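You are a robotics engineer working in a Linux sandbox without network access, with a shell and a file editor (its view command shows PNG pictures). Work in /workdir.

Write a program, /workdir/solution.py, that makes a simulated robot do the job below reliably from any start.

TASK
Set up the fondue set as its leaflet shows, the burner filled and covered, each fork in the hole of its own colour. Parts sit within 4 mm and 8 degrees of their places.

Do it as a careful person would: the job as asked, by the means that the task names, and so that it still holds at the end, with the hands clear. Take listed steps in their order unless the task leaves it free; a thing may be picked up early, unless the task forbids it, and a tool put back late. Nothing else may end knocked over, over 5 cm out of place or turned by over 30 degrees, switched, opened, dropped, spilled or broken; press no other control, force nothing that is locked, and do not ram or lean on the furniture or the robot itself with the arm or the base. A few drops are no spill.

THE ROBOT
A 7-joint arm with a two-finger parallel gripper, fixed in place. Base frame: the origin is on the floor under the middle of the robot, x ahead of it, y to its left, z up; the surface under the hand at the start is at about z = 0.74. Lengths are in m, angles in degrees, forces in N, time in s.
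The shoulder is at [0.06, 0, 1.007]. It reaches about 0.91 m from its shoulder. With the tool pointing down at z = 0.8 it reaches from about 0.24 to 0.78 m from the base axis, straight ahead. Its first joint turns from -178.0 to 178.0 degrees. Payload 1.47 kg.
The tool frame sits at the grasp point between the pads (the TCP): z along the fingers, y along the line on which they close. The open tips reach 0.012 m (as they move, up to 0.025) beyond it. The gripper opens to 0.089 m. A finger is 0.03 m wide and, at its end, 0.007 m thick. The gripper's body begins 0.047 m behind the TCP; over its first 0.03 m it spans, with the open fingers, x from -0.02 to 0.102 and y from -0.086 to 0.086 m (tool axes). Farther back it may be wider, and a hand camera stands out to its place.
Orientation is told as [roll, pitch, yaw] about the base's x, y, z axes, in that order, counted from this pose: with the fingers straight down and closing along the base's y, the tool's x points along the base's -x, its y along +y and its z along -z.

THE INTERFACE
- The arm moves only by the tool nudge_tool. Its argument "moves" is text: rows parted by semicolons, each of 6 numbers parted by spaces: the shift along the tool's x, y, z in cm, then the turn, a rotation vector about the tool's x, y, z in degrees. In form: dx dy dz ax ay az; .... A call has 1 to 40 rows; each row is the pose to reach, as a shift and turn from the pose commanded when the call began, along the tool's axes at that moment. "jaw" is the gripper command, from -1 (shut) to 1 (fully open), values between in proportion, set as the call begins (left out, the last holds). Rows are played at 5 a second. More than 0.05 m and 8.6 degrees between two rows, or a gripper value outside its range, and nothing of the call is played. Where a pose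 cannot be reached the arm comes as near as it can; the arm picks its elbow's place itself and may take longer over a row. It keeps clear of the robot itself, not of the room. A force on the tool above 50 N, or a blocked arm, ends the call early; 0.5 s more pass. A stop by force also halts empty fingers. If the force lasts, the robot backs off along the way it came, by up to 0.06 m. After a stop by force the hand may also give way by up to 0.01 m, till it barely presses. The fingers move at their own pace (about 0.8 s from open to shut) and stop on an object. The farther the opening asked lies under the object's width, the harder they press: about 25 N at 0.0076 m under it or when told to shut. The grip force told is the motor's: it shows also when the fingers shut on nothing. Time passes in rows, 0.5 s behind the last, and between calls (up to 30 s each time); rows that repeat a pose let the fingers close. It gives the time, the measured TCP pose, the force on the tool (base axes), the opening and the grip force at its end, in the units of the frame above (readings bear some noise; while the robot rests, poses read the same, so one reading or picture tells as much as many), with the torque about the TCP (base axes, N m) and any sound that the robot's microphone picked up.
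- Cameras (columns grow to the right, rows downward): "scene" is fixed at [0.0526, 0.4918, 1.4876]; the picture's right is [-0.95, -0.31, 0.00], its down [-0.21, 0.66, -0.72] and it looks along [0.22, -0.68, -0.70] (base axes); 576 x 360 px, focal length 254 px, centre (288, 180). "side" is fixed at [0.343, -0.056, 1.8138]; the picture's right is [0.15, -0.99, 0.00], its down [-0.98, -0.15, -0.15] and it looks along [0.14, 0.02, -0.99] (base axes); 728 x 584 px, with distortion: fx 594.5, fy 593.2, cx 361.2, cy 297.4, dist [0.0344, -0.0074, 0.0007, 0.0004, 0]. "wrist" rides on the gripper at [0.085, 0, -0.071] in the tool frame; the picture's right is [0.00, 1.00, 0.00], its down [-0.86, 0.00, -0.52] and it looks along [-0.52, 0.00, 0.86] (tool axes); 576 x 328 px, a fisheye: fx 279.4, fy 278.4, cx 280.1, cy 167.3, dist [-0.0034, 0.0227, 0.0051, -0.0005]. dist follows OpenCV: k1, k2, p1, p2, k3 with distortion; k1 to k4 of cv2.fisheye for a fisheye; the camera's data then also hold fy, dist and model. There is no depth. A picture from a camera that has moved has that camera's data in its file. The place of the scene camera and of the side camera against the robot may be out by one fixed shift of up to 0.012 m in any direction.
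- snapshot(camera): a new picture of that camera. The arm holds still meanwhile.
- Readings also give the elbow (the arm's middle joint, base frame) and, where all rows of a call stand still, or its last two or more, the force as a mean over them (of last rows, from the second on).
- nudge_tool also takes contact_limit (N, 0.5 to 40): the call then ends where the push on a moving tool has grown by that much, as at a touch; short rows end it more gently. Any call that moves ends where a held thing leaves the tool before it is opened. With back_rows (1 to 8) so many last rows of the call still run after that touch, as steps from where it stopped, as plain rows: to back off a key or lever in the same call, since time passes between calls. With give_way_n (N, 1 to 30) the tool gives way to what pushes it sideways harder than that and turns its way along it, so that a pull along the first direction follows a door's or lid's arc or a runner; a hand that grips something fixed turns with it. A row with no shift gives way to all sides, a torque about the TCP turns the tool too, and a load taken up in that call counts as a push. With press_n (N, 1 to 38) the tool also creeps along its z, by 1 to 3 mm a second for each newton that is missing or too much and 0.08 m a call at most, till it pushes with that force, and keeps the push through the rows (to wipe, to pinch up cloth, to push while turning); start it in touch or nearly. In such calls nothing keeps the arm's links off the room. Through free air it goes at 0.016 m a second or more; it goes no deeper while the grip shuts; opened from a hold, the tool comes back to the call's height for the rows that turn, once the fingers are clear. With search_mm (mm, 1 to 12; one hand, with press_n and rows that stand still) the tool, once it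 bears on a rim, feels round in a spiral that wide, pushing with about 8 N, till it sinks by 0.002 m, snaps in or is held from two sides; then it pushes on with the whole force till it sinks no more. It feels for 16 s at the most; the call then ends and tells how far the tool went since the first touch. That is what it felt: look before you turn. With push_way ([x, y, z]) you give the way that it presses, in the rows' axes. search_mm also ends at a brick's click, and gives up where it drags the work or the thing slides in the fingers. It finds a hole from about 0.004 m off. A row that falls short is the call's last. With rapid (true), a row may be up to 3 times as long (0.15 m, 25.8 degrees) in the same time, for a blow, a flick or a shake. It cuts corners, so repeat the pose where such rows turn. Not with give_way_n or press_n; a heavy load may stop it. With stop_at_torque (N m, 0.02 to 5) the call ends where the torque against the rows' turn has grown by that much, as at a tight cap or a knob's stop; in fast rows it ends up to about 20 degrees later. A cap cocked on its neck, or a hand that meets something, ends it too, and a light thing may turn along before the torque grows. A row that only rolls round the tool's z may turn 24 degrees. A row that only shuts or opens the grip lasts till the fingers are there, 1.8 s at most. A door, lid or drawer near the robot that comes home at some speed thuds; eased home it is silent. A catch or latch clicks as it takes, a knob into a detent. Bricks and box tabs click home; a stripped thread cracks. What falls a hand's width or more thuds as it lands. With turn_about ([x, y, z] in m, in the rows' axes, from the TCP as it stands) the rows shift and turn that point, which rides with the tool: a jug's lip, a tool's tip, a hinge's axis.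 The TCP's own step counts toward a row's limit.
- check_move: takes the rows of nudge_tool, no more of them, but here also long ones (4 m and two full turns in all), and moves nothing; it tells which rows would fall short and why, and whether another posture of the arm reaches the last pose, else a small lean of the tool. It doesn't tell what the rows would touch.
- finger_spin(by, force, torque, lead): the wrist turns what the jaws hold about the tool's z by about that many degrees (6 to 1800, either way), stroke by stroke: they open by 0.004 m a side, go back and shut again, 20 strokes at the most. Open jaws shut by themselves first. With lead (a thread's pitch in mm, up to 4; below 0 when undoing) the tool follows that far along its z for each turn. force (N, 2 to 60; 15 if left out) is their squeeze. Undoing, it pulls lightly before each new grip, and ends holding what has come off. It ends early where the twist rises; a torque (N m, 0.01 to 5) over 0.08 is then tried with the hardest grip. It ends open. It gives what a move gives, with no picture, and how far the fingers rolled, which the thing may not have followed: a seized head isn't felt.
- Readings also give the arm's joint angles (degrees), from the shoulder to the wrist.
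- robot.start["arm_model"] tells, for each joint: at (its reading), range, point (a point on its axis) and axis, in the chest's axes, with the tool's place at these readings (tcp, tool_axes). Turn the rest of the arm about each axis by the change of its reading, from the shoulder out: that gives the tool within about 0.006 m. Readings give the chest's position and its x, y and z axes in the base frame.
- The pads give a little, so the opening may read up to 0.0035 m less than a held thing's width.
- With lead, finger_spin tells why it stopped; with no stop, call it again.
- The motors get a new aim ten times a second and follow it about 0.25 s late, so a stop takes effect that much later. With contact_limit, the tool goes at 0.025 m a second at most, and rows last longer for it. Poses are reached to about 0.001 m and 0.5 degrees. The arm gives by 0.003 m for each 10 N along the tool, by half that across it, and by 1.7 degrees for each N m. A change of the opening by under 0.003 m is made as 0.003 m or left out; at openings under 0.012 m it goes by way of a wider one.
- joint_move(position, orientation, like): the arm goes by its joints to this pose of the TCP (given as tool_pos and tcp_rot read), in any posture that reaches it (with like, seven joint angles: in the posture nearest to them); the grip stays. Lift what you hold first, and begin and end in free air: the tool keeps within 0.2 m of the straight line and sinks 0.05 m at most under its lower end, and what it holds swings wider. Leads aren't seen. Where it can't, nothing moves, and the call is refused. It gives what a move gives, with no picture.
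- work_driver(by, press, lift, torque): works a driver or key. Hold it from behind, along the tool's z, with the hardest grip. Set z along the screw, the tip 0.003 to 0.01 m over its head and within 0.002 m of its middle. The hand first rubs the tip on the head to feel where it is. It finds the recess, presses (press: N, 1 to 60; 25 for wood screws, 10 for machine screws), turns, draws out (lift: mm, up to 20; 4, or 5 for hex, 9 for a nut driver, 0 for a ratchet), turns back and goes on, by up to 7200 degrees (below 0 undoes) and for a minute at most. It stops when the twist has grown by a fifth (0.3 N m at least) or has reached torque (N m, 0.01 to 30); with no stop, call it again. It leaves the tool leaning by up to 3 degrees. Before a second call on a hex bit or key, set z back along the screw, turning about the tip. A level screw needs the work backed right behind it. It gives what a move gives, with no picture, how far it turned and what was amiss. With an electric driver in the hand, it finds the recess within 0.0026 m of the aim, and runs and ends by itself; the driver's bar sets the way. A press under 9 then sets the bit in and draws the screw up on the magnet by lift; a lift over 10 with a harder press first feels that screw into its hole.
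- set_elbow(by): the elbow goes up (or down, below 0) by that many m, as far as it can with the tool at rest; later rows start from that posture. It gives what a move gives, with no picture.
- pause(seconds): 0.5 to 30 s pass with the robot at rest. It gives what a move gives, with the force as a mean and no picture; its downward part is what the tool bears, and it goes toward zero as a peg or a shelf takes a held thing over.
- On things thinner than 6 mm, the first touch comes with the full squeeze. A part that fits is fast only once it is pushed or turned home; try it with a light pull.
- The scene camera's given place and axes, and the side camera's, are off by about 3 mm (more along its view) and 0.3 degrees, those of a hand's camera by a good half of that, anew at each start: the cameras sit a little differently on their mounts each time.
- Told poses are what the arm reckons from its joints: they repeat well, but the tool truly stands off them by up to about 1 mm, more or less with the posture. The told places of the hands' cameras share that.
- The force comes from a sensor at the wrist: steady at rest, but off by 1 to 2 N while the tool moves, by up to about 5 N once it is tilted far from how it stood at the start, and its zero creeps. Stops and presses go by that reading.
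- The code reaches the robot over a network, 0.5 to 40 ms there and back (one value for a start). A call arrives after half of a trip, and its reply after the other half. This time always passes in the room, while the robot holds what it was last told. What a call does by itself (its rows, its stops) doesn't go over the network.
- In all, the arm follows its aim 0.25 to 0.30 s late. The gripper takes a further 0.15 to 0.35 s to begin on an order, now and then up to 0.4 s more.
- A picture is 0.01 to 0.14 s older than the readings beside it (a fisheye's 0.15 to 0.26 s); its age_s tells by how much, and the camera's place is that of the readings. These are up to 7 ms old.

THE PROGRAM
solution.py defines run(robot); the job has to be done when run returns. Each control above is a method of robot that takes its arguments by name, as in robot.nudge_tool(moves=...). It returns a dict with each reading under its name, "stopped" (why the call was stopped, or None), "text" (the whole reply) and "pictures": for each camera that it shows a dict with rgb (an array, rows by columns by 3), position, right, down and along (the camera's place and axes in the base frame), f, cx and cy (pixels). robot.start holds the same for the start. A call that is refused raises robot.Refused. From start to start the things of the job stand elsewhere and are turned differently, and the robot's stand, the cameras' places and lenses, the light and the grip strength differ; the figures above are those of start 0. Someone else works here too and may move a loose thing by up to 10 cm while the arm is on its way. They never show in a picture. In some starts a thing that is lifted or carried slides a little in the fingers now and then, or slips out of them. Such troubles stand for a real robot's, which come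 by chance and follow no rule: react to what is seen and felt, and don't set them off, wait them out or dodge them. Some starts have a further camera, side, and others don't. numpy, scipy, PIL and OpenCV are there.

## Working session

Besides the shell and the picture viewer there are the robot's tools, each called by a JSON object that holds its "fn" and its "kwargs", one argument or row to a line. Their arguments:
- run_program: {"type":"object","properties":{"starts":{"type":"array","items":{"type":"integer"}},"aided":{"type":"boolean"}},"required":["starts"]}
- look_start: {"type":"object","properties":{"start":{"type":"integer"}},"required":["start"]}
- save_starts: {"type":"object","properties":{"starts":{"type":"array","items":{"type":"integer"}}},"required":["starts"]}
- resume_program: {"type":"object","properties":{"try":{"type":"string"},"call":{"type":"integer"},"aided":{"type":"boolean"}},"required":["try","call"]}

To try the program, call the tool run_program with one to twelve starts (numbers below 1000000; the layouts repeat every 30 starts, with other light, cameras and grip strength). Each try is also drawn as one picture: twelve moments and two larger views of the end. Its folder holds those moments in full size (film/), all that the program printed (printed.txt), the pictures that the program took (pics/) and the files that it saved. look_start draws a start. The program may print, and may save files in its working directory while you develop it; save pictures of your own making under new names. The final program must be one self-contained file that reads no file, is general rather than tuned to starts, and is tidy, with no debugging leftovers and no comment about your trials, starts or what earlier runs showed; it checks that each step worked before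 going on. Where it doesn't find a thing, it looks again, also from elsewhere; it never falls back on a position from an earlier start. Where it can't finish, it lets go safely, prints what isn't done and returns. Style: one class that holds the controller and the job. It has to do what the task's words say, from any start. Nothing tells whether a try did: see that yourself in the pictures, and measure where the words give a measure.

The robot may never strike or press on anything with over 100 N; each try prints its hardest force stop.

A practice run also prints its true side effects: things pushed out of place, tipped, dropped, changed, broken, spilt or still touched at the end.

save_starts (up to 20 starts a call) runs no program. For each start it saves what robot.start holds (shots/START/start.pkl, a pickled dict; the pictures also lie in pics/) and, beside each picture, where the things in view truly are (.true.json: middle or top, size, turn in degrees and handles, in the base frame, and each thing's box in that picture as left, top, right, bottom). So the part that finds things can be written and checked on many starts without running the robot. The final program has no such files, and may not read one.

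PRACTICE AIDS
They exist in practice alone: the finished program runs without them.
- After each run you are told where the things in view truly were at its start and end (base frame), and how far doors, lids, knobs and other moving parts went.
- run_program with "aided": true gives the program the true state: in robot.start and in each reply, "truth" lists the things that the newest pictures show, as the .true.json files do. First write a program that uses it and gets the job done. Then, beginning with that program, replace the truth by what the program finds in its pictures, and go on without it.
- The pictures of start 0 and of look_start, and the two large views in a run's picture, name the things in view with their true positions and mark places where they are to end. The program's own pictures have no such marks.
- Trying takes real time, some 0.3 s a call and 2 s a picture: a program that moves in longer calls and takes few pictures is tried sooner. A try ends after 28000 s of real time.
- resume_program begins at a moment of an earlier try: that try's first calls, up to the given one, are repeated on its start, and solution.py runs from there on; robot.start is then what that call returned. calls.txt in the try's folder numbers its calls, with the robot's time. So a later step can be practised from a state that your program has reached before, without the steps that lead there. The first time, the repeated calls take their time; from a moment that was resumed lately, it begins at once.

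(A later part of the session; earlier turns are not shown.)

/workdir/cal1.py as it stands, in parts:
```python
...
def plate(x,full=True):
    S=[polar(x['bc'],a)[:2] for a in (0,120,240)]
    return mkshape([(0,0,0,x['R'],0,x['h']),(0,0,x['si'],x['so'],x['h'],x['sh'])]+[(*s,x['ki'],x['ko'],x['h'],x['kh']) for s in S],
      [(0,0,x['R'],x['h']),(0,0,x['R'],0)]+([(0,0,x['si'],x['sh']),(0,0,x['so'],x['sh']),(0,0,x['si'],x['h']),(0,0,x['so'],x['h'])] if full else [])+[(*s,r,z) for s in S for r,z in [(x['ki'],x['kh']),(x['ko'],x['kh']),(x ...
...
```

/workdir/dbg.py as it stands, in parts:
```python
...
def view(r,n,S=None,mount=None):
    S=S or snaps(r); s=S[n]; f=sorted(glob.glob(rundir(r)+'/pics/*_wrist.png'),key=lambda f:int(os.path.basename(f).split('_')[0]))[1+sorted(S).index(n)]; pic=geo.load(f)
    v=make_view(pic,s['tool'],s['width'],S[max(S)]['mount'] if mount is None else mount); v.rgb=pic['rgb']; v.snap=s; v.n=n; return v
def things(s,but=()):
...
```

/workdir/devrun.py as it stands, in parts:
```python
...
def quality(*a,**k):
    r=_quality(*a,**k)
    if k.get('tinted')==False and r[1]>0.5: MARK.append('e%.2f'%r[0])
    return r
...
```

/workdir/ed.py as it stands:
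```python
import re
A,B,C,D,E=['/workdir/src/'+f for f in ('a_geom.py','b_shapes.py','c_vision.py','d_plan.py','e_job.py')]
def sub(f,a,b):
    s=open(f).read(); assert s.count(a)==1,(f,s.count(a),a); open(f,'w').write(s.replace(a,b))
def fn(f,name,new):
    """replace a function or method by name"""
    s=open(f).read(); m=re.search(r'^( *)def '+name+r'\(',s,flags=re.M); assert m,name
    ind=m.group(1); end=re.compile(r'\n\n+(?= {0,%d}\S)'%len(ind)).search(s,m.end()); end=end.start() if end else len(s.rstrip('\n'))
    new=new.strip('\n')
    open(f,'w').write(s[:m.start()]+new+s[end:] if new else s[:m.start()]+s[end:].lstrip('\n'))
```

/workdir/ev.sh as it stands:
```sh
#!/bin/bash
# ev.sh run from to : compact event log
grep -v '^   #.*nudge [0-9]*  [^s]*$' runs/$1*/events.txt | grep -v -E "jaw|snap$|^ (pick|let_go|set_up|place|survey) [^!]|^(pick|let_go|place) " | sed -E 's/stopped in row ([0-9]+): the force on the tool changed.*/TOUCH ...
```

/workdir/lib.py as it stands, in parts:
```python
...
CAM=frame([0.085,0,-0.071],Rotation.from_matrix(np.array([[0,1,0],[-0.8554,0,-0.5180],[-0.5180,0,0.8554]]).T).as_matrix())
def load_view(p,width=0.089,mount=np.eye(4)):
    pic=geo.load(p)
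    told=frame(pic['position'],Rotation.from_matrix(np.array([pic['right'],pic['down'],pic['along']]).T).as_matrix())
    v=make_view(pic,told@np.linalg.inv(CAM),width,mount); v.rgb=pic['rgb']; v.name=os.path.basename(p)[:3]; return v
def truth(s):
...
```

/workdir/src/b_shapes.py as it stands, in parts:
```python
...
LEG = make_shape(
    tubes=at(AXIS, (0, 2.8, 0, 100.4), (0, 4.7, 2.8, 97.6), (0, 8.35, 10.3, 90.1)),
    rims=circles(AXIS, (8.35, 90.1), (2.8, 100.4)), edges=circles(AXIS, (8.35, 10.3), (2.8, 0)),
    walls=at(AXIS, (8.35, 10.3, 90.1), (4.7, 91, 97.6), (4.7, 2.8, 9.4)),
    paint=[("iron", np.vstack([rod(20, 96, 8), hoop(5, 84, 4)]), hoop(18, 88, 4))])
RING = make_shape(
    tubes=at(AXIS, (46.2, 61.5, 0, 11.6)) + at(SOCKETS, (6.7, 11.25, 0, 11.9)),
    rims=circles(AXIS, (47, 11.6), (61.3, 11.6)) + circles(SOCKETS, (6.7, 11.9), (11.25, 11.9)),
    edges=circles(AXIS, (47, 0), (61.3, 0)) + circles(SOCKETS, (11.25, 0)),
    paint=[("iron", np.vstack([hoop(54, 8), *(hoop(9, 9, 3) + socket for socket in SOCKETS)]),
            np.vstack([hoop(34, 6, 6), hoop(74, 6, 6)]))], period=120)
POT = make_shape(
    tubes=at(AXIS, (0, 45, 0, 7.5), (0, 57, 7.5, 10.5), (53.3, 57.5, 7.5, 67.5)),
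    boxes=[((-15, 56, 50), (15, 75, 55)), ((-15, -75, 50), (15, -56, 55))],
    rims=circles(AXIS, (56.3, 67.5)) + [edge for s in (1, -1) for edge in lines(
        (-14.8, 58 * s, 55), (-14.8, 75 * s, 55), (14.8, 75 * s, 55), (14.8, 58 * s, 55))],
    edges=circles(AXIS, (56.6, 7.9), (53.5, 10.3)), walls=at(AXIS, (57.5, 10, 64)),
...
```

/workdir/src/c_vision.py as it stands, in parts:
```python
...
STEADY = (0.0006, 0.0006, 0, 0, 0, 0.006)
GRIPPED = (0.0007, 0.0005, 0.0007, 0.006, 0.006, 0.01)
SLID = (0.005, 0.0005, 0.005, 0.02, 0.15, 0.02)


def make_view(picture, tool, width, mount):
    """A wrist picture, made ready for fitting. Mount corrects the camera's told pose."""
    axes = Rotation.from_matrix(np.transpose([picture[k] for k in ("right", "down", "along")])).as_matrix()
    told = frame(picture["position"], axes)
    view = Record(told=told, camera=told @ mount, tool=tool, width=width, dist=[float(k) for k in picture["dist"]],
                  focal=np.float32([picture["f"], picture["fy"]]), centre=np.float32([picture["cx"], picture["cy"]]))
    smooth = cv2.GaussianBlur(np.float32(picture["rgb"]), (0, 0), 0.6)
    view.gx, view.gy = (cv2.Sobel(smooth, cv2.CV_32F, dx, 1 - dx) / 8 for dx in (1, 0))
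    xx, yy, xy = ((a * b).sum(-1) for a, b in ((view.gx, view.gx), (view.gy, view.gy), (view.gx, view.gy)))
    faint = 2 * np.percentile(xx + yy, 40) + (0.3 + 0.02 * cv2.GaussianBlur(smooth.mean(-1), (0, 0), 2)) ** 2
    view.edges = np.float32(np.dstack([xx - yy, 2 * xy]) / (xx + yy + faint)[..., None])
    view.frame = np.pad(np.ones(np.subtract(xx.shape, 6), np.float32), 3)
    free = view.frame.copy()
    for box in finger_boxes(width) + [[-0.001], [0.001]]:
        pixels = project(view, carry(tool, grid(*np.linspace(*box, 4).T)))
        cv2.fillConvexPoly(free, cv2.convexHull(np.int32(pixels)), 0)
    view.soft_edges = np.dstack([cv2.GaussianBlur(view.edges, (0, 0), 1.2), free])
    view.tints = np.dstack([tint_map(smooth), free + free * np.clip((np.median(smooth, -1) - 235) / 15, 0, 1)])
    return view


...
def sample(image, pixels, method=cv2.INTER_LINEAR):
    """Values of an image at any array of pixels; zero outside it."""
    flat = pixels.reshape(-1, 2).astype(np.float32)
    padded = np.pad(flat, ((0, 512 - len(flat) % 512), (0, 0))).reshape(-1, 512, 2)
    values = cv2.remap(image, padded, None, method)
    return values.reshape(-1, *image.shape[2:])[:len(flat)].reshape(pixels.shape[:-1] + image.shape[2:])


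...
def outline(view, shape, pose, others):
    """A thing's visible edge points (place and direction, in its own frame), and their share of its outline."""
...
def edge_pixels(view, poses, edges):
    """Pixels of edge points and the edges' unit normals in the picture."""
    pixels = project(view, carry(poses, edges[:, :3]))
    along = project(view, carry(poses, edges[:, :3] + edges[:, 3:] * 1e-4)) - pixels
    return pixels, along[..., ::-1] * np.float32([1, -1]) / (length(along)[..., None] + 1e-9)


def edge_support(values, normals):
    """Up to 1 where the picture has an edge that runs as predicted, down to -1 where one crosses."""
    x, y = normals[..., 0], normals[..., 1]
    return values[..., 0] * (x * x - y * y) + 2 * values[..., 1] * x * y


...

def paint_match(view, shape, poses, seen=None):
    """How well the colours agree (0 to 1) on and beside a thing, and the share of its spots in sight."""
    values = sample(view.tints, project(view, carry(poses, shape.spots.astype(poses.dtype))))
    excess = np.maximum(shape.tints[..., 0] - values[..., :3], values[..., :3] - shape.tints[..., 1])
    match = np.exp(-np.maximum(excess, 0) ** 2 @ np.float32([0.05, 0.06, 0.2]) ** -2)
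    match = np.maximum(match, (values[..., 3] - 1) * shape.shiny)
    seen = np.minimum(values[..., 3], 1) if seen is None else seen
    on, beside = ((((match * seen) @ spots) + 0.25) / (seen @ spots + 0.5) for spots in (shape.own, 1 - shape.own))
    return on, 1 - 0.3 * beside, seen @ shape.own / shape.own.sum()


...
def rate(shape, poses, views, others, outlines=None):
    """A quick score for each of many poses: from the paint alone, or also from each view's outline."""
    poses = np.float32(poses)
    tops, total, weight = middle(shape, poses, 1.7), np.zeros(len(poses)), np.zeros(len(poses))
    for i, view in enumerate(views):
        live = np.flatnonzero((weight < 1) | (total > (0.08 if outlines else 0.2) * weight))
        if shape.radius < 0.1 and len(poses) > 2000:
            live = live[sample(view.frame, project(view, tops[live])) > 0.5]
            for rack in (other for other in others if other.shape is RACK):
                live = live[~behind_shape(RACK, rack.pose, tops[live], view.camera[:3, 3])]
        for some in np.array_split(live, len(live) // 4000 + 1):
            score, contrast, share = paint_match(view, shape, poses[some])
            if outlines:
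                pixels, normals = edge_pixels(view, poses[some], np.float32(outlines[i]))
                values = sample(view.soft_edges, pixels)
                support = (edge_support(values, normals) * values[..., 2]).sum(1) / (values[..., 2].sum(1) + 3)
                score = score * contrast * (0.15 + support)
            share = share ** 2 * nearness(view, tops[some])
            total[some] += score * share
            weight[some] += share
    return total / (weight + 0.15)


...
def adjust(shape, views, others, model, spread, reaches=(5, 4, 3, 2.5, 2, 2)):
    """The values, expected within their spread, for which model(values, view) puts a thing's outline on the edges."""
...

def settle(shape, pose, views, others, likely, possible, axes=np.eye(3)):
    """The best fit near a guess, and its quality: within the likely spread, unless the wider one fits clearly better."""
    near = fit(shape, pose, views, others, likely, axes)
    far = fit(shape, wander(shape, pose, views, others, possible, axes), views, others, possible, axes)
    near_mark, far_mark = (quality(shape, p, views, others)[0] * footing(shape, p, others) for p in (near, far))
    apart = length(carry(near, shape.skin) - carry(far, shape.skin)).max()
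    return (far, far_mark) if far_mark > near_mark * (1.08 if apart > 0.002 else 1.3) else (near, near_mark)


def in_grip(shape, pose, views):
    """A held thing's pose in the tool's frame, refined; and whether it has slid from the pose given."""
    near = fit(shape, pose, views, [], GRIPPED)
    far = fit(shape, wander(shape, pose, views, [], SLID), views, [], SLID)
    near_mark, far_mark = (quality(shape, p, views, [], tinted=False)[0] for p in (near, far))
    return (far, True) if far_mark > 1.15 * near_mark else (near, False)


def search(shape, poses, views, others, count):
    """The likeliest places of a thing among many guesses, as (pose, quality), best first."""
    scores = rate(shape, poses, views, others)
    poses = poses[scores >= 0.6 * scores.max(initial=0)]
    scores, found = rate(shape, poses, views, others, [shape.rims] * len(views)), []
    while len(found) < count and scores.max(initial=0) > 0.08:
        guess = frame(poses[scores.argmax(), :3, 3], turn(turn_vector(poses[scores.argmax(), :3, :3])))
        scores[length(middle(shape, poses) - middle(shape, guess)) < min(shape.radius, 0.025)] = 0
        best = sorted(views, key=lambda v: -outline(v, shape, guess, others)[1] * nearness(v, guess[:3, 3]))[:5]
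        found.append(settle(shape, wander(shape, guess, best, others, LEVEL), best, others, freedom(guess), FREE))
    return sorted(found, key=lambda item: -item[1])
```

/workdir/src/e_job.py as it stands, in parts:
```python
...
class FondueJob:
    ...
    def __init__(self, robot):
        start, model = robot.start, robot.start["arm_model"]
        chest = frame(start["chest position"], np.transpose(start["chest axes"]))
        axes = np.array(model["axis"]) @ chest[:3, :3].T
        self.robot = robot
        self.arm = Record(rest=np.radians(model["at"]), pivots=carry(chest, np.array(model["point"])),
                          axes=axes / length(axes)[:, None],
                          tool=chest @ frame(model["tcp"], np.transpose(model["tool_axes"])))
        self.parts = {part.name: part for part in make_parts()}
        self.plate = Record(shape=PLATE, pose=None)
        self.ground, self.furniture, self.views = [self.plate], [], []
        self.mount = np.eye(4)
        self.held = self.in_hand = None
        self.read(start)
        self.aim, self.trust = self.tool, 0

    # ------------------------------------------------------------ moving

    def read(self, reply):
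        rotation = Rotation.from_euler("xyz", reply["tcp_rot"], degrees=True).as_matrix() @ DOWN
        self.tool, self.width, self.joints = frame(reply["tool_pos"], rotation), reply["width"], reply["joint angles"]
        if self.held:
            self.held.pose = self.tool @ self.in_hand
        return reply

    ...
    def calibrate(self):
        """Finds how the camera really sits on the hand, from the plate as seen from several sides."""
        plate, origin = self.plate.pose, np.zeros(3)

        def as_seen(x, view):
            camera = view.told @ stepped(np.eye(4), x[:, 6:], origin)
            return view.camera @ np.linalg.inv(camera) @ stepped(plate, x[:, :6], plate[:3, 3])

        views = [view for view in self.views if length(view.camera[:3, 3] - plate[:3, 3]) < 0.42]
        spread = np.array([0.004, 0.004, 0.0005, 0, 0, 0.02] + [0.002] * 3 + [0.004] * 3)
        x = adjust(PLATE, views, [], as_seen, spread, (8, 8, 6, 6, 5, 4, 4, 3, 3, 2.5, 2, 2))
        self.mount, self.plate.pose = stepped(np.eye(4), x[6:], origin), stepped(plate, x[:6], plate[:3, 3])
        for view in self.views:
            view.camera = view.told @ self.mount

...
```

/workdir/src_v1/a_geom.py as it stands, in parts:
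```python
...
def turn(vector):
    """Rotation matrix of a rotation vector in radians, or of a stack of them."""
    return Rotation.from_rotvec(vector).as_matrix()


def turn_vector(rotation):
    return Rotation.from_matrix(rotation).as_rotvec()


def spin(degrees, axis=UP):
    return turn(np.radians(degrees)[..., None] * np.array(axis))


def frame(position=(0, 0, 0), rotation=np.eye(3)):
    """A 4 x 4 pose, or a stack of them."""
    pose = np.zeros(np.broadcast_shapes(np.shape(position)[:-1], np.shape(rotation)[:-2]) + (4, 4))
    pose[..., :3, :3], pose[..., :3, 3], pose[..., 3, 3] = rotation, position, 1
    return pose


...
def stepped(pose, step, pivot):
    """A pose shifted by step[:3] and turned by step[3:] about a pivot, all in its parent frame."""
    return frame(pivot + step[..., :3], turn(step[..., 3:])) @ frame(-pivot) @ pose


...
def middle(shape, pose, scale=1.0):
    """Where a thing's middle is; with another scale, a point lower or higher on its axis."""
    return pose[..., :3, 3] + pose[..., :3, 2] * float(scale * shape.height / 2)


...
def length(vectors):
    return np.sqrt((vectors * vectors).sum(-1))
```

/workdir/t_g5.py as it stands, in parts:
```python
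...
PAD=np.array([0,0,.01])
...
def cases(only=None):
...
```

```bash
cd /workdir; export OMP_NUM_THREADS=1; cat > /tmp/e.py <<'EOF'
import sys; sys.path.insert(0,'/workdir')
from ed import *
sub(C,'''GRIPPED = (0.0007, 0.0005, 0.0007, 0.006, 0.006, 0.01)
SLID = (0.005, 0.0005, 0.005, 0.02, 0.15, 0.02)
''','''GRIPPED = (0.0012, 0.0005, 0.001, 0.005, 0.01, 0.01)
SLID = (0.004, 0.0005, 0.004, 0.005, 0.04, 0.006)
''')
sub(C,'''def make_view(picture, tool, width, mount):
    """A wrist picture, made ready for fitting. Mount corrects the camera's told pose."""
    axes = Rotation.from_matrix(np.transpose([picture[k] for k in ("right", "down", "along")])).as_matrix()
    told = frame(picture["position"], axes)
''','''def camera_axes(picture):
    return turn(turn_vector(np.transpose([picture[key] for key in ("right", "down", "along")])))


def make_view(picture, tool, width, mount):
    """A wrist picture, made ready for fitting. Mount is the camera's pose from the TCP, along its told axes."""
    told = frame(tool[:3, 3], camera_axes(picture))
''')
sub(C,'''def paint_match(''','''def edge_match(view, poses, edges):
    """How well the picture's edges agree (up to 1) with an outline at each of many poses."""
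    pixels, normals = edge_pixels(view, np.float32(poses), np.float32(edges))
    values = sample(view.soft_edges, pixels)
    return (edge_support(values, normals) * values[..., 2]).sum(1) / (values[..., 2].sum(1) + 3)


def paint_match(''')
sub(C,'''                pixels, normals = edge_pixels(view, poses[some], np.float32(outlines[i]))
                values = sample(view.soft_edges, pixels)
                support = (edge_support(values, normals) * values[..., 2]).sum(1) / (values[..., 2].sum(1) + 3)
                score = score * contrast * (0.15 + support)
''','''                score = score * contrast * (0.15 + edge_match(view, poses[some], outlines[i]))
''')
fn(C,'wander','''
def sparse_outlines(shape, pose, views, others):
    return [edges[::len(edges) // 60 + 1] for edges in (outline(view, shape, pose, others)[0] for view in views)]


def best_step(score, spread, stride, seed=0):
    """The best scoring step within three times the spread, by a narrowing random search."""
    random, steps, bounds = np.random.default_rng(seed), np.zeros((1, 6)), 3 * np.array(spread)
    for size in (1.5, 1.1, 0.8, 0.55, 0.35, 0.2):
        tries = steps[np.arange(1000) % len(steps)] + random.normal(size=(1000, 6)) * size * stride
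        steps = np.vstack([steps, np.clip(tries, -bounds, bounds)])
        steps = steps[np.argsort(-score(steps))[:25]]
    return steps[0]


def wander(shape, pose, views, others, spread):
    """The best rated pose around a first guess."""
    outlines = sparse_outlines(shape, pose, views, others)
    step = best_step(lambda steps: rate(shape, moved(shape, pose, steps), views, others, outlines),
                     spread, np.minimum(spread, np.repeat([1, 0.007 / shape.radius], 3)))
    return moved(shape, pose, step)
''')
fn(C,'moved','''
def moved(shape, pose, steps):
    """A thing's pose after steps (shift, turn about its middle); round things keep their spin."""
    swing, axis = steps[..., 3:], pose[..., :3, 2]
    if not shape.period:
        swing = swing - axis * (swing * axis).sum(-1, keepdims=True)
    return stepped(pose, np.concatenate([steps[..., :3], swing], -1), middle(shape, pose))
''')
fn(C,'fit','''
def fit(shape, pose, views, others, spread):
    """A thing's pose refined on the views' edges, free to step by about the spread."""
    return moved(shape, pose, adjust(shape, views, others, lambda steps, _: moved(shape, pose, steps), np.array(spread)))
''')
sub(C,'likely, possible, axes=np.eye(3)):','likely, possible):')
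sub(C,'near = fit(shape, pose, views, others, likely, axes)','near = fit(shape, pose, views, others, likely)')
sub(C,'wander(shape, pose, views, others, possible, axes), views, others, possible, axes)','wander(shape, pose, views, others, possible), views, others, possible)')
fn(C,'in_grip','''
def in_grip(shape, pose, views):
    """A held thing's pose in the tool's frame, refined; and whether it has slid between the pads from the pose given."""
    pads, droop = np.array([0, 0, 0.01]), np.array([0, 0, 0, 0.5 * abs(middle(shape, pose)[1]), 0, 0])
    outlines, spread = sparse_outlines(shape, pose, views, []), SLID + droop

    def chance(steps):
        return 1 - 0.006 * length(steps / spread) ** 2

    def score(steps):
        return chance(steps) * sum(edge_match(v, stepped(pose, steps, pads), edges) for v, edges in zip(views, outlines))

    steps = np.array([np.zeros(6)] + [best_step(score, spread, 0.8 * spread, seed) for seed in range(4)])
    fits = [fit(shape, start, views, [], GRIPPED + droop) for start in stepped(pose, steps, pads)]
    marks = chance(steps) * [quality(shape, found, views, [], tinted=False)[0] for found in fits]
    marks[0] *= 1.06
    return fits[marks.argmax()], marks.argmax() > 0
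''')
sub(E,'''        self.mount = np.eye(4)
        self.held = self.in_hand = None
        self.read(start)
        self.aim, self.trust = self.tool, 0
''','''        self.held = self.in_hand = None
        self.read(start)
        self.aim, self.trust = self.tool, 0
        picture = start["pictures"]["wrist"]
        self.mount = frame((picture["position"] - self.tool[:3, 3]) @ camera_axes(picture))
''')
sub(E,'camera = view.told @ stepped(np.eye(4), x[:, 6:], origin)','camera = view.told @ self.mount @ stepped(np.eye(4), x[:, 6:], origin)')
sub(E,'self.mount, self.plate.pose = stepped(np.eye(4), x[6:], origin), stepped','self.mount, self.plate.pose = self.mount @ stepped(np.eye(4), x[6:], origin), stepped')
EOF
python3 /tmp/e.py
python3 - <<'EOF'
s=open('/workdir/dbg.py').read()
s=s.replace("v=make_view(pic,s['tool'],s['width'],S[max(S)]['mount'] if mount is None else mount);","m=S[max(S)]['mount'] if mount is None else mount; m=m if length(m[:3,3])>.05 else frame(np.array([.0851,0,-.0707])@CAM[:3,:3])@m\n    v=make_view(pic,s['tool'],s['width'],m);")
open('/workdir/dbg.py','w').write(s)
s=open('/workdir/lib.py').read()
s=s.replace("v=make_view(pic,told@np.linalg.inv(CAM),width,mount);","v=make_view(pic,told@np.linalg.inv(CAM),width,frame(CAM[:3,3]@CAM[:3,:3])@mount);")
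open('/workdir/lib.py','w').write(s)
EOF
cat > t_g7.py <<'EOF'
from t_g5 import *
R={}
for r,b,h,sh,nom,tc,t,V in cases():
    ref=nom
    if sh is not RING: ref=frame(tc-middle(sh,nom)+[0,.0004,0])@nom
    for _ in range(3): ref=fit(sh,ref,V,[],(.001,.0005,.001,.03 if sh in(RING,POT) else .005,.01,.01))
    if sh is LEG: ref=fit(sh,frame(tc-middle(sh,nom)+[0,.0004,0])@nom,V,[],(.0005,.0005,.001,.005,.005,.01))
    rng=np.random.default_rng(b)
    for k in range(4):
        a=rng.uniform(0,6.3); m=rng.uniform(.003,.007)*(k>0)
        start=stepped(nom,np.array([m*np.cos(a),0,m*np.sin(a),0,rng.uniform(-.06,.06)*(k>0),0]),PAD)
        t0=time.time(); p,sl=in_grip(sh,start,V)
        d=nom[:3,:3].T@(p[:3,3]-ref[:3,3])*1000
        if length(d[:2])>(3 if k else 2): print('  ',r,b,h,k,d.round(1),sl,'nom',(nom[:3,:3].T@(nom[:3,3]-ref[:3,3])*1000).round(1)) if sh is not LEG or not k else 0
        R.setdefault((h.split()[-1] if 'leg' not in h else 'leg') if 'ring' not in h else h,[]).append((k,length(d[:2]),abs(d[2]),sl,time.time()-t0))
for h,a in R.items():
    a=np.array(a); z=a[a[:,0]==0]; s=a[a[:,0]>0]
    print('%-10s'%h,'n',len(z),'| still xy %.1f/%.1f z %.1f/%.1f slid %.2f'%(z[:,1].mean(),z[:,1].max(),z[:,2].mean(),z[:,2].max(),z[:,3].mean()),'| slid xy %.1f/%.1f >2: %d/%d z %.1f/%.1f slid %.2f %.2fs'%(s[:,1].mean(),s[:,1].max(),(s[:,1]>2).sum(),len(s),s[:,2].mean(),s[:,2].max(),s[:,3].mean(),a[:,4].mean()))
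EOF
python3 t_g7.py
```

```text
Traceback (most recent call last):
  File "/workdir/t_g7.py", line 6, in <module>
    for _ in range(3): ref=fit(sh,ref,V,[],(.001,.0005,.001,.03 if sh in(RING,POT) else .005,.01,.01))
                                                                   ^^^^^^^^^^^^^^^
ValueError: operands could not be broadcast together with shapes (4,6) (2,6) 
```

```bash
cd /workdir; export OMP_NUM_THREADS=1; sed -i 's/sh in(RING,POT)/sh is RING or sh is POT/' t_g7.py; python3 t_g7.py
```

```text
   019_start18 48 burner cup 3 [-0.6 -3.4 -2. ] True nom [-0.6  0.6  1. ]
   019_start18 172 leg 2 0 [-2.3 -1.8 -1.7] True nom [-0.5 -0.3  0. ]
   019_start18 380 purple fork 0 [-1.  -1.7 -4.7] False nom [-0.8 -0.3 -5.9]
   019_start18 380 purple fork 1 [-1.8 -3.  -2.2] True nom [-0.8 -0.3 -5.9]
   019_start18 380 purple fork 2 [-1.7 -2.8 -3.9] True nom [-0.8 -0.3 -5.9]
   019_start22 151 snuffer 2 [14.1 -8.7 -1.8] True nom [ 0.3  0.3 -0.6]
   019_start23 122 snuffer 1 [2.5 3.3 6.8] True nom [-0.3 -0.3 -1.8]
   019_start23 122 snuffer 2 [ 2.8  3.  10. ] True nom [-0.3 -0.3 -1.8]
   019_start23 171 leg 2 0 [-2.  -1.4 -2.1] True nom [0.2 0.2 1. ]
   019_start23 196 leg 3 0 [-4.3 -3.7  0.5] True nom [-0.3 -0.   0.4]
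   020_start13 121 snuffer 3 [14.5 -8.3 -0. ] True nom [1.3 0.2 1.1]
   020_start2 175 leg 2 0 [-3.6 -2.2 -3.8] True nom [-1.9 -1.7  0. ]
   020_start2 236 pot ring 0 [-1.3 -1.6 -7.2] True nom [-0.5  0.4 -1. ]
   020_start2 260 pot 2 [ 0.9  3.6 -5.1] True nom [-0.   1.  -1.3]
   020_start2 260 pot 3 [ 0.7  3.4 -5. ] True nom [-0.   1.  -1.3]
cup        n 9 | still xy 0.4/0.9 z 0.4/0.8 slid 0.00 | slid xy 0.6/3.5 >2: 1/27 z 0.4/2.0 slid 1.00 0.22s
gel        n 8 | still xy 0.4/0.6 z 0.2/0.5 slid 0.25 | slid xy 0.3/0.8 >2: 0/24 z 0.3/0.8 slid 1.00 0.18s
collar     n 8 | still xy 0.2/0.3 z 0.1/0.2 slid 0.00 | slid xy 0.3/1.0 >2: 0/24 z 0.1/0.4 slid 0.96 0.22s
snuffer    n 8 | still xy 0.5/1.3 z 0.5/1.2 slid 0.38 | slid xy 2.1/16.7 >2: 4/24 z 1.1/10.0 slid 0.92 0.15s
leg        n 21 | still xy 1.2/5.7 z 0.9/3.8 slid 0.38 | slid xy 2.5/9.0 >2: 22/63 z 1.3/4.7 slid 0.95 0.18s
pot ring   n 7 | still xy 1.1/2.1 z 1.9/7.2 slid 0.86 | slid xy 1.1/2.1 >2: 3/21 z 2.2/7.6 slid 1.00 0.24s
pot        n 6 | still xy 0.9/1.5 z 0.7/1.5 slid 0.50 | slid xy 1.1/3.7 >2: 3/18 z 1.5/5.1 slid 1.00 0.20s
fork ring  n 6 | still xy 0.2/0.3 z 0.2/0.3 slid 0.00 | slid xy 0.1/0.4 >2: 0/18 z 0.0/0.2 slid 0.89 0.25s
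fork       n 27 | still xy 0.7/2.0 z 0.9/4.7 slid 0.33 | slid xy 0.8/3.5 >2: 5/81 z 1.3/5.6 slid 0.99 0.17s
```

```bash
cd /workdir; export OMP_NUM_THREADS=1; grep -n -A22 "^place pot \.\.\." runs/020_start2/events.txt | cut -c1-190; grep -n -A24 "^place fork ring \.\.\." runs/020_start2/events.txt | cut -c1-190
```

```text
406:place pot ...
407-   #257 t417 nudge 2  [670.1 483.5 857.6] [  -0.1   20.1 -149.9] w5.9 F [ 0.8  0.1 -7.3] J3 24 J7 21 
408-   #258 t421 nudge 14  [519.2 206.3 946. ] [  -0.2   20.1 -150. ] w5.9 F [ 0.8 -0.1 -6.9] J3 32 J7 -13 
409-   #259 t422 nudge 2  [519.6 206.7 946.2] [  -0.2   20.1 -150. ] w5.9 F [ 0.8  0.  -6.6] J3 32 J7 -13 
410-   #260 snap
411- gauge pot [549.5 160.5 914.2] l0 h179 ERR [-0.5 -0.5 -0.8] tilt 0 yaw -92 in hand [-19.9  55.   62.5] e0.58 e0.56 [ 0.5 -0.1 -0.5]0 0.1s
412-   #261 t422 nudge 1  [519.3 206.2 945.7] [   0.3   20.2 -149.3] w5.9 F [ 1.   0.  -6.8] J3 32 J7 -14 
413-   #262 t424 nudge 3  [519.1 205.7 934.8] [   0.3   20.2 -149.4] w5.9 F [ 0.7 -0.3 -6.8] J3 32 J7 -13 
414-   #263 t427 nudge 21 {'contact_limit': 4} [519.4 206.1 925.2] [   0.3   20.2 -149.4] w5.9 F [ 0.5 -0.3 -5.5] J3 33 J7 -12 stopped in row 12: the force on the tool changed by as much as 
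415- feel  left 11.0  0.0s
416-   #264 t428 nudge 3  [518.1 204.4 945.8] [   0.2   20.  -149.4] w5.9 F [ 1.1 -0.1 -7.2] J3 32 J7 -14 
417-   #265 t429 nudge 2  [518.4 204.9 945.6] [   0.2   20.  -149.4] w5.9 F [ 0.9  0.  -7.4] J3 32 J7 -14 
418-   #266 snap
419-   #267 t430 nudge 1  [517.8 205.1 957.7] [   0.2   19.9 -149.4] w5.9 F [ 0.8  0.  -7. ] J3 32 J7 -14 
420-   #268 t432 nudge 6  [411.6 294.7 961.3] [   0.3   20.  -149.4] w5.9 F [ 1.1 -0.4 -7.2] J3 40 J7 1 
421-   #269 t432 nudge 2  [411.3 294.4 961. ] [   0.3   20.  -149.4] w5.9 F [ 0.9  0.  -7.1] J3 40 J7 0 
422-   #270 snap
423- gauge pot [441.7 248.9 927.3] l0 h180 ERR [-1.3 -0.1  1.3] tilt 1 yaw -92 in hand [-20.2  54.1  64.7] e0.65 e0.56 [-0.2 -0.7  2.1]0 e0.65 e0.53 [-0.3 -0.6  2.1]0 0.4s
424-   #271 t434 nudge 6  [519.2 204.8 947.6] [   0.3   19.9 -148.8] w5.9 F [ 0.7 -0.1 -6.7] J3 30 J7 -14 
425-   #272 t435 nudge 1  [518.  205.6 947.1] [   0.7   20.  -148.6] w5.9 F [ 0.6  0.2 -6.7] J3 30 J7 -14 
426-   #273 t436 nudge 3  [518.7 204.8 936.4] [   0.7   20.  -148.6] w5.9 F [ 0.7 -0.4 -7.3] J3 31 J7 -14 
427-   #274 t440 nudge 21 {'contact_limit': 4} [518.9 205.3 925.3] [   0.7   20.  -148.6] w5.9 F [ 0.7  0.2 -5.9] J3 31 J7 -13 stopped in row 15: the force on the tool changed by as much as 
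428- feel  left 9.4  0.0s
458:place fork ring ...
459-   #292 t466 nudge 2  [702.2 269.4 826.8] [  -0.1    0.1 -180. ] w36.7 F [-0.3 -0.5 -1.6] J3 19 J7 30 
460-   #293 t469 nudge 11  [548.6 158.7 987.4] [  0.3   0.  180. ] w36.7 F [ 0.2 -0.5 -1.7] J3 26 J7 21 
461-   #294 t469 nudge 1  [549.7 158.9 976.3] [  0.3   0.  180. ] w36.7 F [-0.2 -0.6 -1.3] J3 26 J7 21 
462-   #295 t470 nudge 2  [549.6 158.8 976.5] [  0.3   0.  180. ] w36.7 F [-0.1 -0.6 -1.3] J3 26 J7 21 
463-   #296 snap
464- gauge fork ring [549.7 157.9 953.1] l0 h0 ERR [-1.3 -1.1  0.1] tilt 0 yaw -90 in hand [ 0.1  0.8 36.9] e0.67 e0.69 [0.1 0.7 1.5]0 0.1s
465-   #297 t471 nudge 1  [550.  159.4 977.5] [ -0.2   0.2 180. ] w36.7 F [ 0.  -0.3 -1.1] J3 26 J7 21 
466-   #298 t472 nudge 3  [549.9 159.5 966.5] [ -0.2   0.2 180. ] w36.7 F [ 0.  -0.3 -0.8] J3 25 J7 21 
467-   #299 t476 nudge 21 {'contact_limit': 4} [548.6 158.9 953.6] [  0.    0.  179.9] w36.7 F [-4.3 -0.6 -0.3] J3 25 J7 22 stopped in row 17: the force on the tool changed by as much as was
468- feel  left 8.0  0.0s
469-   #300 t477 nudge 1  [549.4 159.8 953.3] [ -0.1  -0.1 180. ] w36.7 F [-2.  -0.8 -1. ] J3 25 J7 22 
470- place fork ring [549.5 159.1 929.9] l0 h0 ERR [ -1.5   0.1 -23.1] tilt 0 yaw -90   0.3s
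471-let_go  ...
472-   #301 t479 nudge 3 {'jaw': -0.022} [550.4 159.7 953.4] [ -0.1  -0.1 180. ] w43.1 F [-0.2 -0.2 -0.1] J3 25 J7 22 
473-   #302 t480 nudge 4  [550.4 159.9 983.9] [ -0.1  -0.1 180. ] w43.1 F [ 0.1  0.  -0.4] J3 25 J7 21 
474- let_go    0.0s
475-   #303 t481 nudge 2  [ 550.2  160.1 1033. ] [ -0.1  -0.1 180. ] w43.1 F [ 0.  -0.3 -0.1] J3 25 J7 21 
476-   #304 t482 nudge 2  [ 550.2  160.1 1033.2] [ -0.1  -0.1 180. ] w43.1 F [-0.1 -0.2  0.2] J3 25 J7 21 
477-   #305 snap
478-   #306 t485 nudge 10  [ 547.8  153.6 1064.1] [  -0.1    0.1 -109.8] w43.1 F [ 0.  -0.3 -0.1] J3 28 J7 -50 
479-   #307 t486 nudge 2  [ 547.8  153.4 1063.9] [  -0.1    0.1 -110. ] w43.1 F [ 0.  -0.4 -0.1] J3 28 J7 -50 
480-   #308 snap
481- check !! it does not sit in its place [0.75, 'e0.80', 0.73, 'e0.78']
482-recover fork ring ...
--
506:place fork ring ...
507-   #324 t514 nudge 1  [554.  159.5 980.8] [   0.     0.4 -119.9] w36.7 F [-0.2 -0.6 -1.1] J3 25 J7 -39 
508-   #325 t514 nudge 1  [550.2 158.5 987.7] [   0.1   -0.1 -119.8] w36.7 F [ 0.3 -0.1 -1.3] J3 25 J7 -39 
509-   #326 t515 nudge 1  [549.4 158.5 975.9] [   0.1   -0.1 -119.8] w36.7 F [-0.4 -0.6 -1.2] J3 25 J7 -39 
510-   #327 t516 nudge 2  [549.8 158.6 976.1] [   0.1   -0.1 -119.8] w36.7 F [-0.2 -0.8 -1. ] J3 25 J7 -39 
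511-   #328 snap
512- gauge fork ring [549.  156.7 952.3] l0 h-2 ERR [-1.  -1.3 -0.7] tilt 0 yaw -92 in hand [-2.1  0.2 37.3] e0.60 e0.72 SLID[-2.   0.3  1.9]0 0.2s
513-   #329 t517 nudge 1  [550.4 160.7 978. ] [   0.1   -0.1 -117.8] w36.7 F [ 0.2 -0.4 -1.4] J3 25 J7 -41 
514-   #330 t518 nudge 3  [550.3 160.7 966.7] [   0.1   -0.1 -117.8] w36.7 F [-0.3 -0.4 -0.9] J3 25 J7 -41 
515-   #331 t522 nudge 21 {'contact_limit': 4} [551.3 160.8 953. ] [  -0.1    0.5 -117.9] w36.7 F [-0.1  0.2  0.3] J3 25 J7 -41 stopped in row 18: the force on the tool changed by as much as
516- feel  left 7.0  0.0s
517-   #332 t523 nudge 1  [550.5 160.3 953.8] [   0.6    0.2 -117.4] w36.7 F [ 2.4  0.4 -0.8] J3 25 J7 -41 
518- place fork ring [550.1 158.4 930. ] l1 h0 ERR [  0.1   0.4 -23. ] tilt 0 yaw -92   0.3s
519-let_go  ...
520-   #333 t525 nudge 3 {'jaw': -0.022} [549.9 160.5 953.5] [   0.6    0.2 -117.3] w43.6 F [ 0.1 -0.3  0.2] J3 25 J7 -41 
521-   #334 t526 nudge 4  [549.7 160.3 983.6] [   0.6    0.2 -117.3] w43.6 F [ 0.  -0.6  0.3] J3 25 J7 -42 
522- let_go    0.0s
523-   #335 t527 nudge 2  [ 550.2  160.5 1033.7] [   0.6    0.2 -117.3] w43.6 F [-0.1 -0.5  0.1] J3 25 J7 -42 
524-   #336 t528 nudge 2  [ 550.3  160.6 1033.7] [   0.6    0.1 -117.3] w43.6 F [ 0.  -0.3  0.3] J3 25 J7 -42 
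525-   #337 snap
526- check fork ring [549.6 159.2 929.3] l0 h1 ERR [-1.4 -0.8 -0.7] tilt 0 yaw -89  0.71 e0.78 0.2s
527- set_up fork ring [549.6 159.2 929.3] l0 h1 ERR [-1.4 -0.8 -0.7] tilt 0 yaw -89   6.3s
528-set_up blue fork ...
529-pick blue fork ...
530- choose_grip blue fork [729.  -65.  820.5] l0 h0 ERR [-1.  -0.  -0.5] tilt 0 yaw -90 pitch 10 open 28  0.7s
```

```bash
cd /workdir; export OMP_NUM_THREADS=1; W=170 ./ev.sh 020_start13 | sed -n '/^set_up yellow/,$p' | grep -v '^ #' | head -90
```

```text
set_up yellow fork ...
 choose_grip yellow fork [ 680.4 -214.8 820.9] l0 h0 ERR [ 0.4 0.2 -0.1] tilt 0 yaw -90 pitch 0 open 28 0.6s
 look_around yellow fork [ 680. -216.5 820.9] l0 h0 ERR [-0. -1.5 -0.1] tilt 0 yaw -90 e0.64 e0.76 0.76 e0.74 0.2s
 look_around yellow fork [ 680. -216.5 820.9] l0 h0 ERR [-0. -1.5 -0.1] tilt 0 yaw -90 e0.58 e0.74 0.76 e0.74 0.2s
 feel left 1.0 0.0s
 gauge yellow fork [ 672.4 31.9 1023.4] l15 h-0 ERR [ -4.6 6.9 -12.6] tilt 0 yaw -90 in hand [-27.9 0.7 137.5] e0.39 e0.51 SLID[-13.1 0.5 14.1]14 e0.45 e0.56 SLID[-11. 0.
 feel left 0.9 0.0s
 gauge yellow fork [ 682.9 16.3 1044.2] l9 h-0 ERR [-2.1 3.3 -6.8] tilt 25 yaw -92 in hand [ -8.1 -1.4 132.2] e0.40 e0.47 SLID[10.6 -0.6 -6.8]8 e0.41 e0.54 SLID[10.6 -0.2
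 feel left 54.5 0.0s
 feel left 54.4 0.0s
 feel left 54.1 0.0s
 feel left 54.0 0.0s
 feel left 53.9 0.0s
 feel left 53.8 0.0s
 feel left 53.5 0.0s
 gauge yellow fork [ 505.4 -71.1 1034.3] l0 h180 ERR [ 3.4 -5.1 -6.7] tilt 18 yaw 90 in hand [ -8. -0.6 132.1] e0.52 e0.49 [0.1 0.3 0. ]0 e0.54 e0.30 [ 0.1 0.3 -0.1]0 0.3
 feel left 53.6 0.0s
 feel left 53.2 0.0s
 feel left 52.8 0.0s
 feel left 52.9 0.0s
 feel left 52.6 0.0s
 feel left 52.4 0.0s
 feel left 52.0 0.0s
 place !! it does not go in []
recover yellow fork ...
 gauge yellow fork [ 607.5 -286. 930. ] l19 h0 ERR [-0.5 -0. 2. ] tilt 21 yaw -90 in hand [ 21.4 -0.9 122.5] e0.50 e0.65 SLID[ 7.8 -0.3 -8.4]19 e0.52 e0.65 SLID[ 8. -0.3 
 place !! there is no clear way []
 feel left 0.7 0.0s
 feel left 0.5 0.0s
 feel left 5.9 0.0s
 recover yellow fork [ 607.5 -285.6 816.1] l19 h0 ERR [ -0.5 0.4 -111.9] tilt 21 yaw -90 0.7s
 find yellow fork [ 607.5 -285.6 816.1] l19 h0 ERR [ 13.5 -14.6 57.1] tilt 90 yaw -151 False 0.27 0.07 0.16 0.15 0.07 0.29 0.05 0.01 1.4s
 find yellow fork [ 607.5 -285.6 816.1] l19 h0 ERR [ 13.5 -14.6 57.1] tilt 90 yaw -151 False 0.27 0.05 0.16 0.2 0.08 0.06 0.02 0.01 2.2s
 find yellow fork [ 607.5 -285.6 816.1] l19 h0 ERR [ 13.5 -14.6 57.1] tilt 90 yaw -151 False 0.27 0.08 0.16 0.05 0.07 0.03 0.02 0.01 2.8s
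 find yellow fork [ 607.5 -285.6 816.1] l19 h0 ERR [ 13.5 -14.6 57.1] tilt 90 yaw -151 False 0.07 0.27 0.16 0.08 0.09 0.03 0.01 4.7s
 find yellow fork [ 607.5 -285.6 816.1] l19 h0 ERR [ 13.5 -14.6 57.1] tilt 90 yaw -151 False 0.08 0.27 0.08 0.16 0.07 0.03 0.01 5.8s
 find yellow fork [ 607.5 -285.6 816.1] l19 h0 ERR [ 13.5 -14.6 57.1] tilt 90 yaw -151 False 0.08 0.08 0.09 0.07 0.34 0.02 0.01 6.4s
 find yellow fork [573.1 -19.1 928.9] l68 h28 ERR [-20.9 251.9 169.9] tilt 90 yaw -151 True 0.08 0.41 0.08 0.09 0.07 0.02 0.24 6.0s
 choose_grip yellow fork [573.1 -19.1 928.9] l68 h-154 ERR [-20.9 251.9 169.9] tilt 90 yaw -151 pitch 42 open 28 0.4s
 find yellow fork [573.1 -19.1 928.9] l68 h-154 ERR [-20.9 251.9 169.9] tilt 90 yaw -151 False 0.29 0.28 0.26 0.16 0.16 0.28 0.02 0.23 1.4s
 look_around yellow fork [573.1 -19.1 928.9] l68 h-154 ERR [-20.9 251.9 169.9] tilt 90 yaw -151 1.4s
 find yellow fork [573.1 -19.1 928.9] l68 h-154 ERR [-20.9 251.9 169.9] tilt 90 yaw -151 False 0.16 0.13 0.18 0.1 0.16 0.11 0.01 0.15 2.2s
 find yellow fork [573.1 -19.1 928.9] l68 h-154 ERR [-20.9 251.9 169.9] tilt 90 yaw -151 False 0.12 0.11 0.19 0.18 0.06 0.11 0.01 0.12 2.8s
 find yellow fork [573.1 -19.1 928.9] l68 h-154 ERR [-20.9 251.9 169.9] tilt 90 yaw -151 False 0.1 0.11 0.16 0.2 0.12 0.11 0.01 0.1 3.6s
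 find yellow fork [573.1 -19.1 928.9] l68 h-154 ERR [-20.9 251.9 169.9] tilt 90 yaw -151 False 0.08 0.17 0.11 0.09 0.11 0.02 0.1 7.3s
 find yellow fork [573.1 -19.1 928.9] l68 h-154 ERR [-20.9 251.9 169.9] tilt 90 yaw -151 False 0.08 0.08 0.08 0.37 0.06 0.02 0.1 7.1s
 find yellow fork [ 594.3 -271.8 758.8] l90 h119 ERR [ 0.3 -0.8 -0.2] tilt 90 yaw -151 True 0.08 0.07 0.08 0.36 0.51 0.03 0.1 7.7s
 choose_grip yellow fork [ 594.3 -271.8 758.8] l90 h-61 ERR [ 0.3 -0.8 -0.2] tilt 90 yaw -151 pitch 70 open 28 0.3s
 look_around yellow fork [ 595. -272.4 758.8] l90 h-61 ERR [ 1. -1.4 -0.2] tilt 90 yaw -151 e0.67 e0.72 0.49 e0.36 0.2s
 look_around yellow fork [ 594.6 -272.6 758.8] l90 h-61 ERR [ 0.6 -1.6 -0.2] tilt 90 yaw -151 e0.54 e0.63 0.45 0.2s
 feel left 0.7 0.0s
 gauge yellow fork [ 629.7 27.2 1035.2] l0 h-75 ERR [-0.3 0.2 -0.8] tilt 0 yaw -157 in hand [93.3 0.4 58.5] e0.57 e0.54 [-0.6 0.5 -0.5]0 e0.59 e0.50 [-0.7 0.4 -0.6]0 0.3s
 feel left 6.2 0.0s
 check yellow fork [583.2 -10.2 934.4] l0 h-75 ERR [-0.8 0.8 0.4] tilt 0 yaw -157 0.54 e0.56 0.1s
set_up red fork ...
 choose_grip red fork [ 730.2 -170. 820.9] l0 h0 ERR [ 0.2 0. -0.1] tilt 0 yaw -90 pitch 10 open 28 0.5s
 pick !! there is no clear way []
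recover red fork ...
 recover red fork [ 730.2 -170. 820.9] l0 h0 ERR [ 0.2 0. -0.1] tilt 0 yaw -90 0.0s
 pick !! there is no clear way []
recover red fork ...
 recover red fork [ 730.2 -170. 820.9] l0 h0 ERR [ 0.2 0. -0.1] tilt 0 yaw -90 0.0s
 pick !! there is no clear way []
recover red fork ...
 recover red fork [ 730.2 -170. 820.9] l0 h0 ERR [ 0.2 0. -0.1] tilt 0 yaw -90 0.0s
 pick !! there is no clear way []
recover red fork ...
 recover red fork [ 730.2 -170. 820.9] l0 h0 ERR [ 0.2 0. -0.1] tilt 0 yaw -90 0.0s
 pick !! there is no clear way []
recover red fork ...
 recover red fork [ 730.2 -170. 820.9] l0 h0 ERR [ 0.2 0. -0.1] tilt 0 yaw -90 0.0s
 pick !! there is no clear way []
recover red fork ...
 recover red fork [ 730.2 -170. 820.9] l0 h0 ERR [ 0.2 0. -0.1] tilt 0 yaw -90 0.0s
 set_up !! red fork: it could not be set up []
```

```bash
cd /workdir; export OMP_NUM_THREADS=1; grep -n -B12 -A8 "^set_up red fork" runs/020_start13/events.txt | cut -c1-170; cat t_plan.py | head -60
```

```text
957- feel  left 6.2  0.0s
958-   #655 t1140 nudge 1  [589.8 -33.2 975.9] [  0.3 -70.  104.5] w13.9 F [ 2.9 -1.5 -1. ] J3 19 J7 54 
959- place yellow fork [583.4 -11.1 933.5] l0 h-75 ERR [ -46.6  -38.1 -102.5] tilt 0 yaw -157   0.6s
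960-let_go  ...
961-   #656 t1142 nudge 3 {'jaw': -0.476} [589.8 -33.1 976. ] [  0.3 -70.  104.5] w23.1 F [ 3.  -1.4 -0.7] J3 19 J7 54 
962-   #657 t1144 nudge 8  [ 589.6  -33.2 1038.9] [  0.2 -69.9 104.6] w23.1 F [ 3.  -1.9 -1. ] J3 20 J7 60 
963- let_go    0.0s
964-   #658 t1146 nudge 3  [ 589.3  -33.1 1089.2] [  0.3 -69.9 104.5] w23.1 F [ 3.  -1.8 -1. ] J3 21 J7 66 
965-   #659 t1146 nudge 2  [ 589.5  -33.2 1088.9] [  0.3 -70.  104.5] w23.1 F [ 3.  -1.7 -1.1] J3 21 J7 66 
966-   #660 snap
967- check yellow fork [583.2 -10.2 934.4] l0 h-75 ERR [-0.8  0.8  0.4] tilt 0 yaw -157  0.54 e0.56 0.1s
968- set_up yellow fork [583.2 -10.2 934.4] l0 h-75 ERR [-0.8  0.8  0.4] tilt 0 yaw -157   69.8s
969:set_up red fork ...
970-pick red fork ...
971- choose_grip red fork [ 730.2 -170.   820.9] l0 h0 ERR [ 0.2  0.  -0.1] tilt 0 yaw -90 pitch 10 open 28  0.5s
972-   #661 t1149 nudge 3 {'jaw': -0.364} [ 589.5  -33.2 1088.9] [  0.3 -70.  104.5] w28.1 F [ 3.2 -1.9 -0.9] J3 21 J7 66 
973- pick !! there is no clear way []
974-recover red fork ...
975-   #662 t1151 nudge 3 {'jaw': -0.369} [ 589.5  -33.2 1088.9] [  0.3 -70.  104.5] w28.1 F [ 3.  -1.7 -1.1] J3 21 J7 66 
976-   #663 t1153 nudge 6  [ 589.6  -32.8 1138.4] [  0.3 -70.  104.5] w28.4 F [ 3.1 -1.6 -1.3] J3 23 J7 74 
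977- recover red fork [ 730.2 -170.   820.9] l0 h0 ERR [ 0.2  0.  -0.1] tilt 0 yaw -90   0.0s
from lib import *
MAP={'burner cup':'burner cup','fuel gel':'fuel gel insert','collar':'brass burner collar','snuffer':'snuffer','pot ring':'iron pot ring','pot':'fondue pot','fork ring':'fork ring'}
def world(s,rng=None):
    st=pickle.load(open(f'shots/{s}/start.pkl','rb')); j=FondueJob(Record(start=st)); T=truth(s); y0=T['red fondue fork']['centre'][1]+0.18
    j.plate.pose=frame([.55,y0,.752]); j.ground+=[Record(shape=BOARD,pose=j.plate.pose),Record(shape=TABLE,pose=raised(j.plate.pose,-.012))]
    j.furniture=[Record(shape=LEAFLET,pose=frame([.795,y0,.745],spin(30,[0,1,0]))),Record(shape=RACK,pose=frame([.705,y0-.18,.756])),Record(shape=HOLDER,pose=frame([.48,y0+.215,.755]))]
    for n,p in j.parts.items():
        p.sure=True
        if n.startswith('leg'): p.pose=frame([.48,y0+.115+.05*int(n[-1]),.755]); continue
        t=T[MAP.get(n) or n.replace(' fork',' fondue fork')]; c=np.array(t['centre'])
        if n=='pot ring': c[0]-=0.01
        R=spin(t['yaw']+90.)
        if t['tilt']>2:
            d=inside(j.plate.pose,c); out=np.array([max(0,d[0]-0.2)-max(0,-0.1-d[0]),max(0,d[1]-0.345),0]); out/=length(out)
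            R=spin(float(t['tilt']),np.cross(UP,out))@R
            p.pose=frame(c-R[:,2]*p.shape.height/2,R)
        else: p.pose=frame([c[0],c[1],t['foot_top_z'][0]],R)
    return j
def teleport(j,tool,width):
    j.tool=j.aim=tool; j.width=width; j.joints=posture(j.arm,tool)[0]
    if j.held: j.held.pose=tool@j.in_hand
if __name__=='__main__':
  for s in map(int,sys.argv[1:]):
    j=world(s); teleport(j,j.viewpoint(j.on_board(.13,-.26,.008),.34,100,15),.089); out=[]; t0=time.time()
    for n,p in j.parts.items():
        try:
            g,o=j.choose_grip(p); tool=p.pose@g
            gap=clearance(tool,hand_points(o),j.things(p,*j.ground)); txt='%s %d/%d/%d'%(n[:4],lean(g@frame(rotation=DOWN)),o*1000,gap*1000)
            j.width=o; high=raised(tool,np.array([0.11,0.08,0.05])); j.route(high[posture(j.arm,high,easy=False)[1].argmax()])
            j.held=p; j.in_hand=np.linalg.inv(g); teleport(j,raised(tool,0.016),p.width)
            c=j.choose_seat(p); goal=raised(c,p.depth+0.017)@g; r=j.route(goal)
            txt+=' h%d'%(1000*((r@j.in_hand)[:,2,3].max()-.752))
            teleport(j,raised(goal,0.05),p.openings[-1]); j.held=None; p.pose=c; p.placed=True
            out.append(txt)
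        except RuntimeError as e:
            out.append('**%s %s**'%(n,e)); j.held=None; p.pose=j.seat(p)[0]
    print(s,'%.0fs'%(time.time()-t0),' | '.join(out),flush=True)
```

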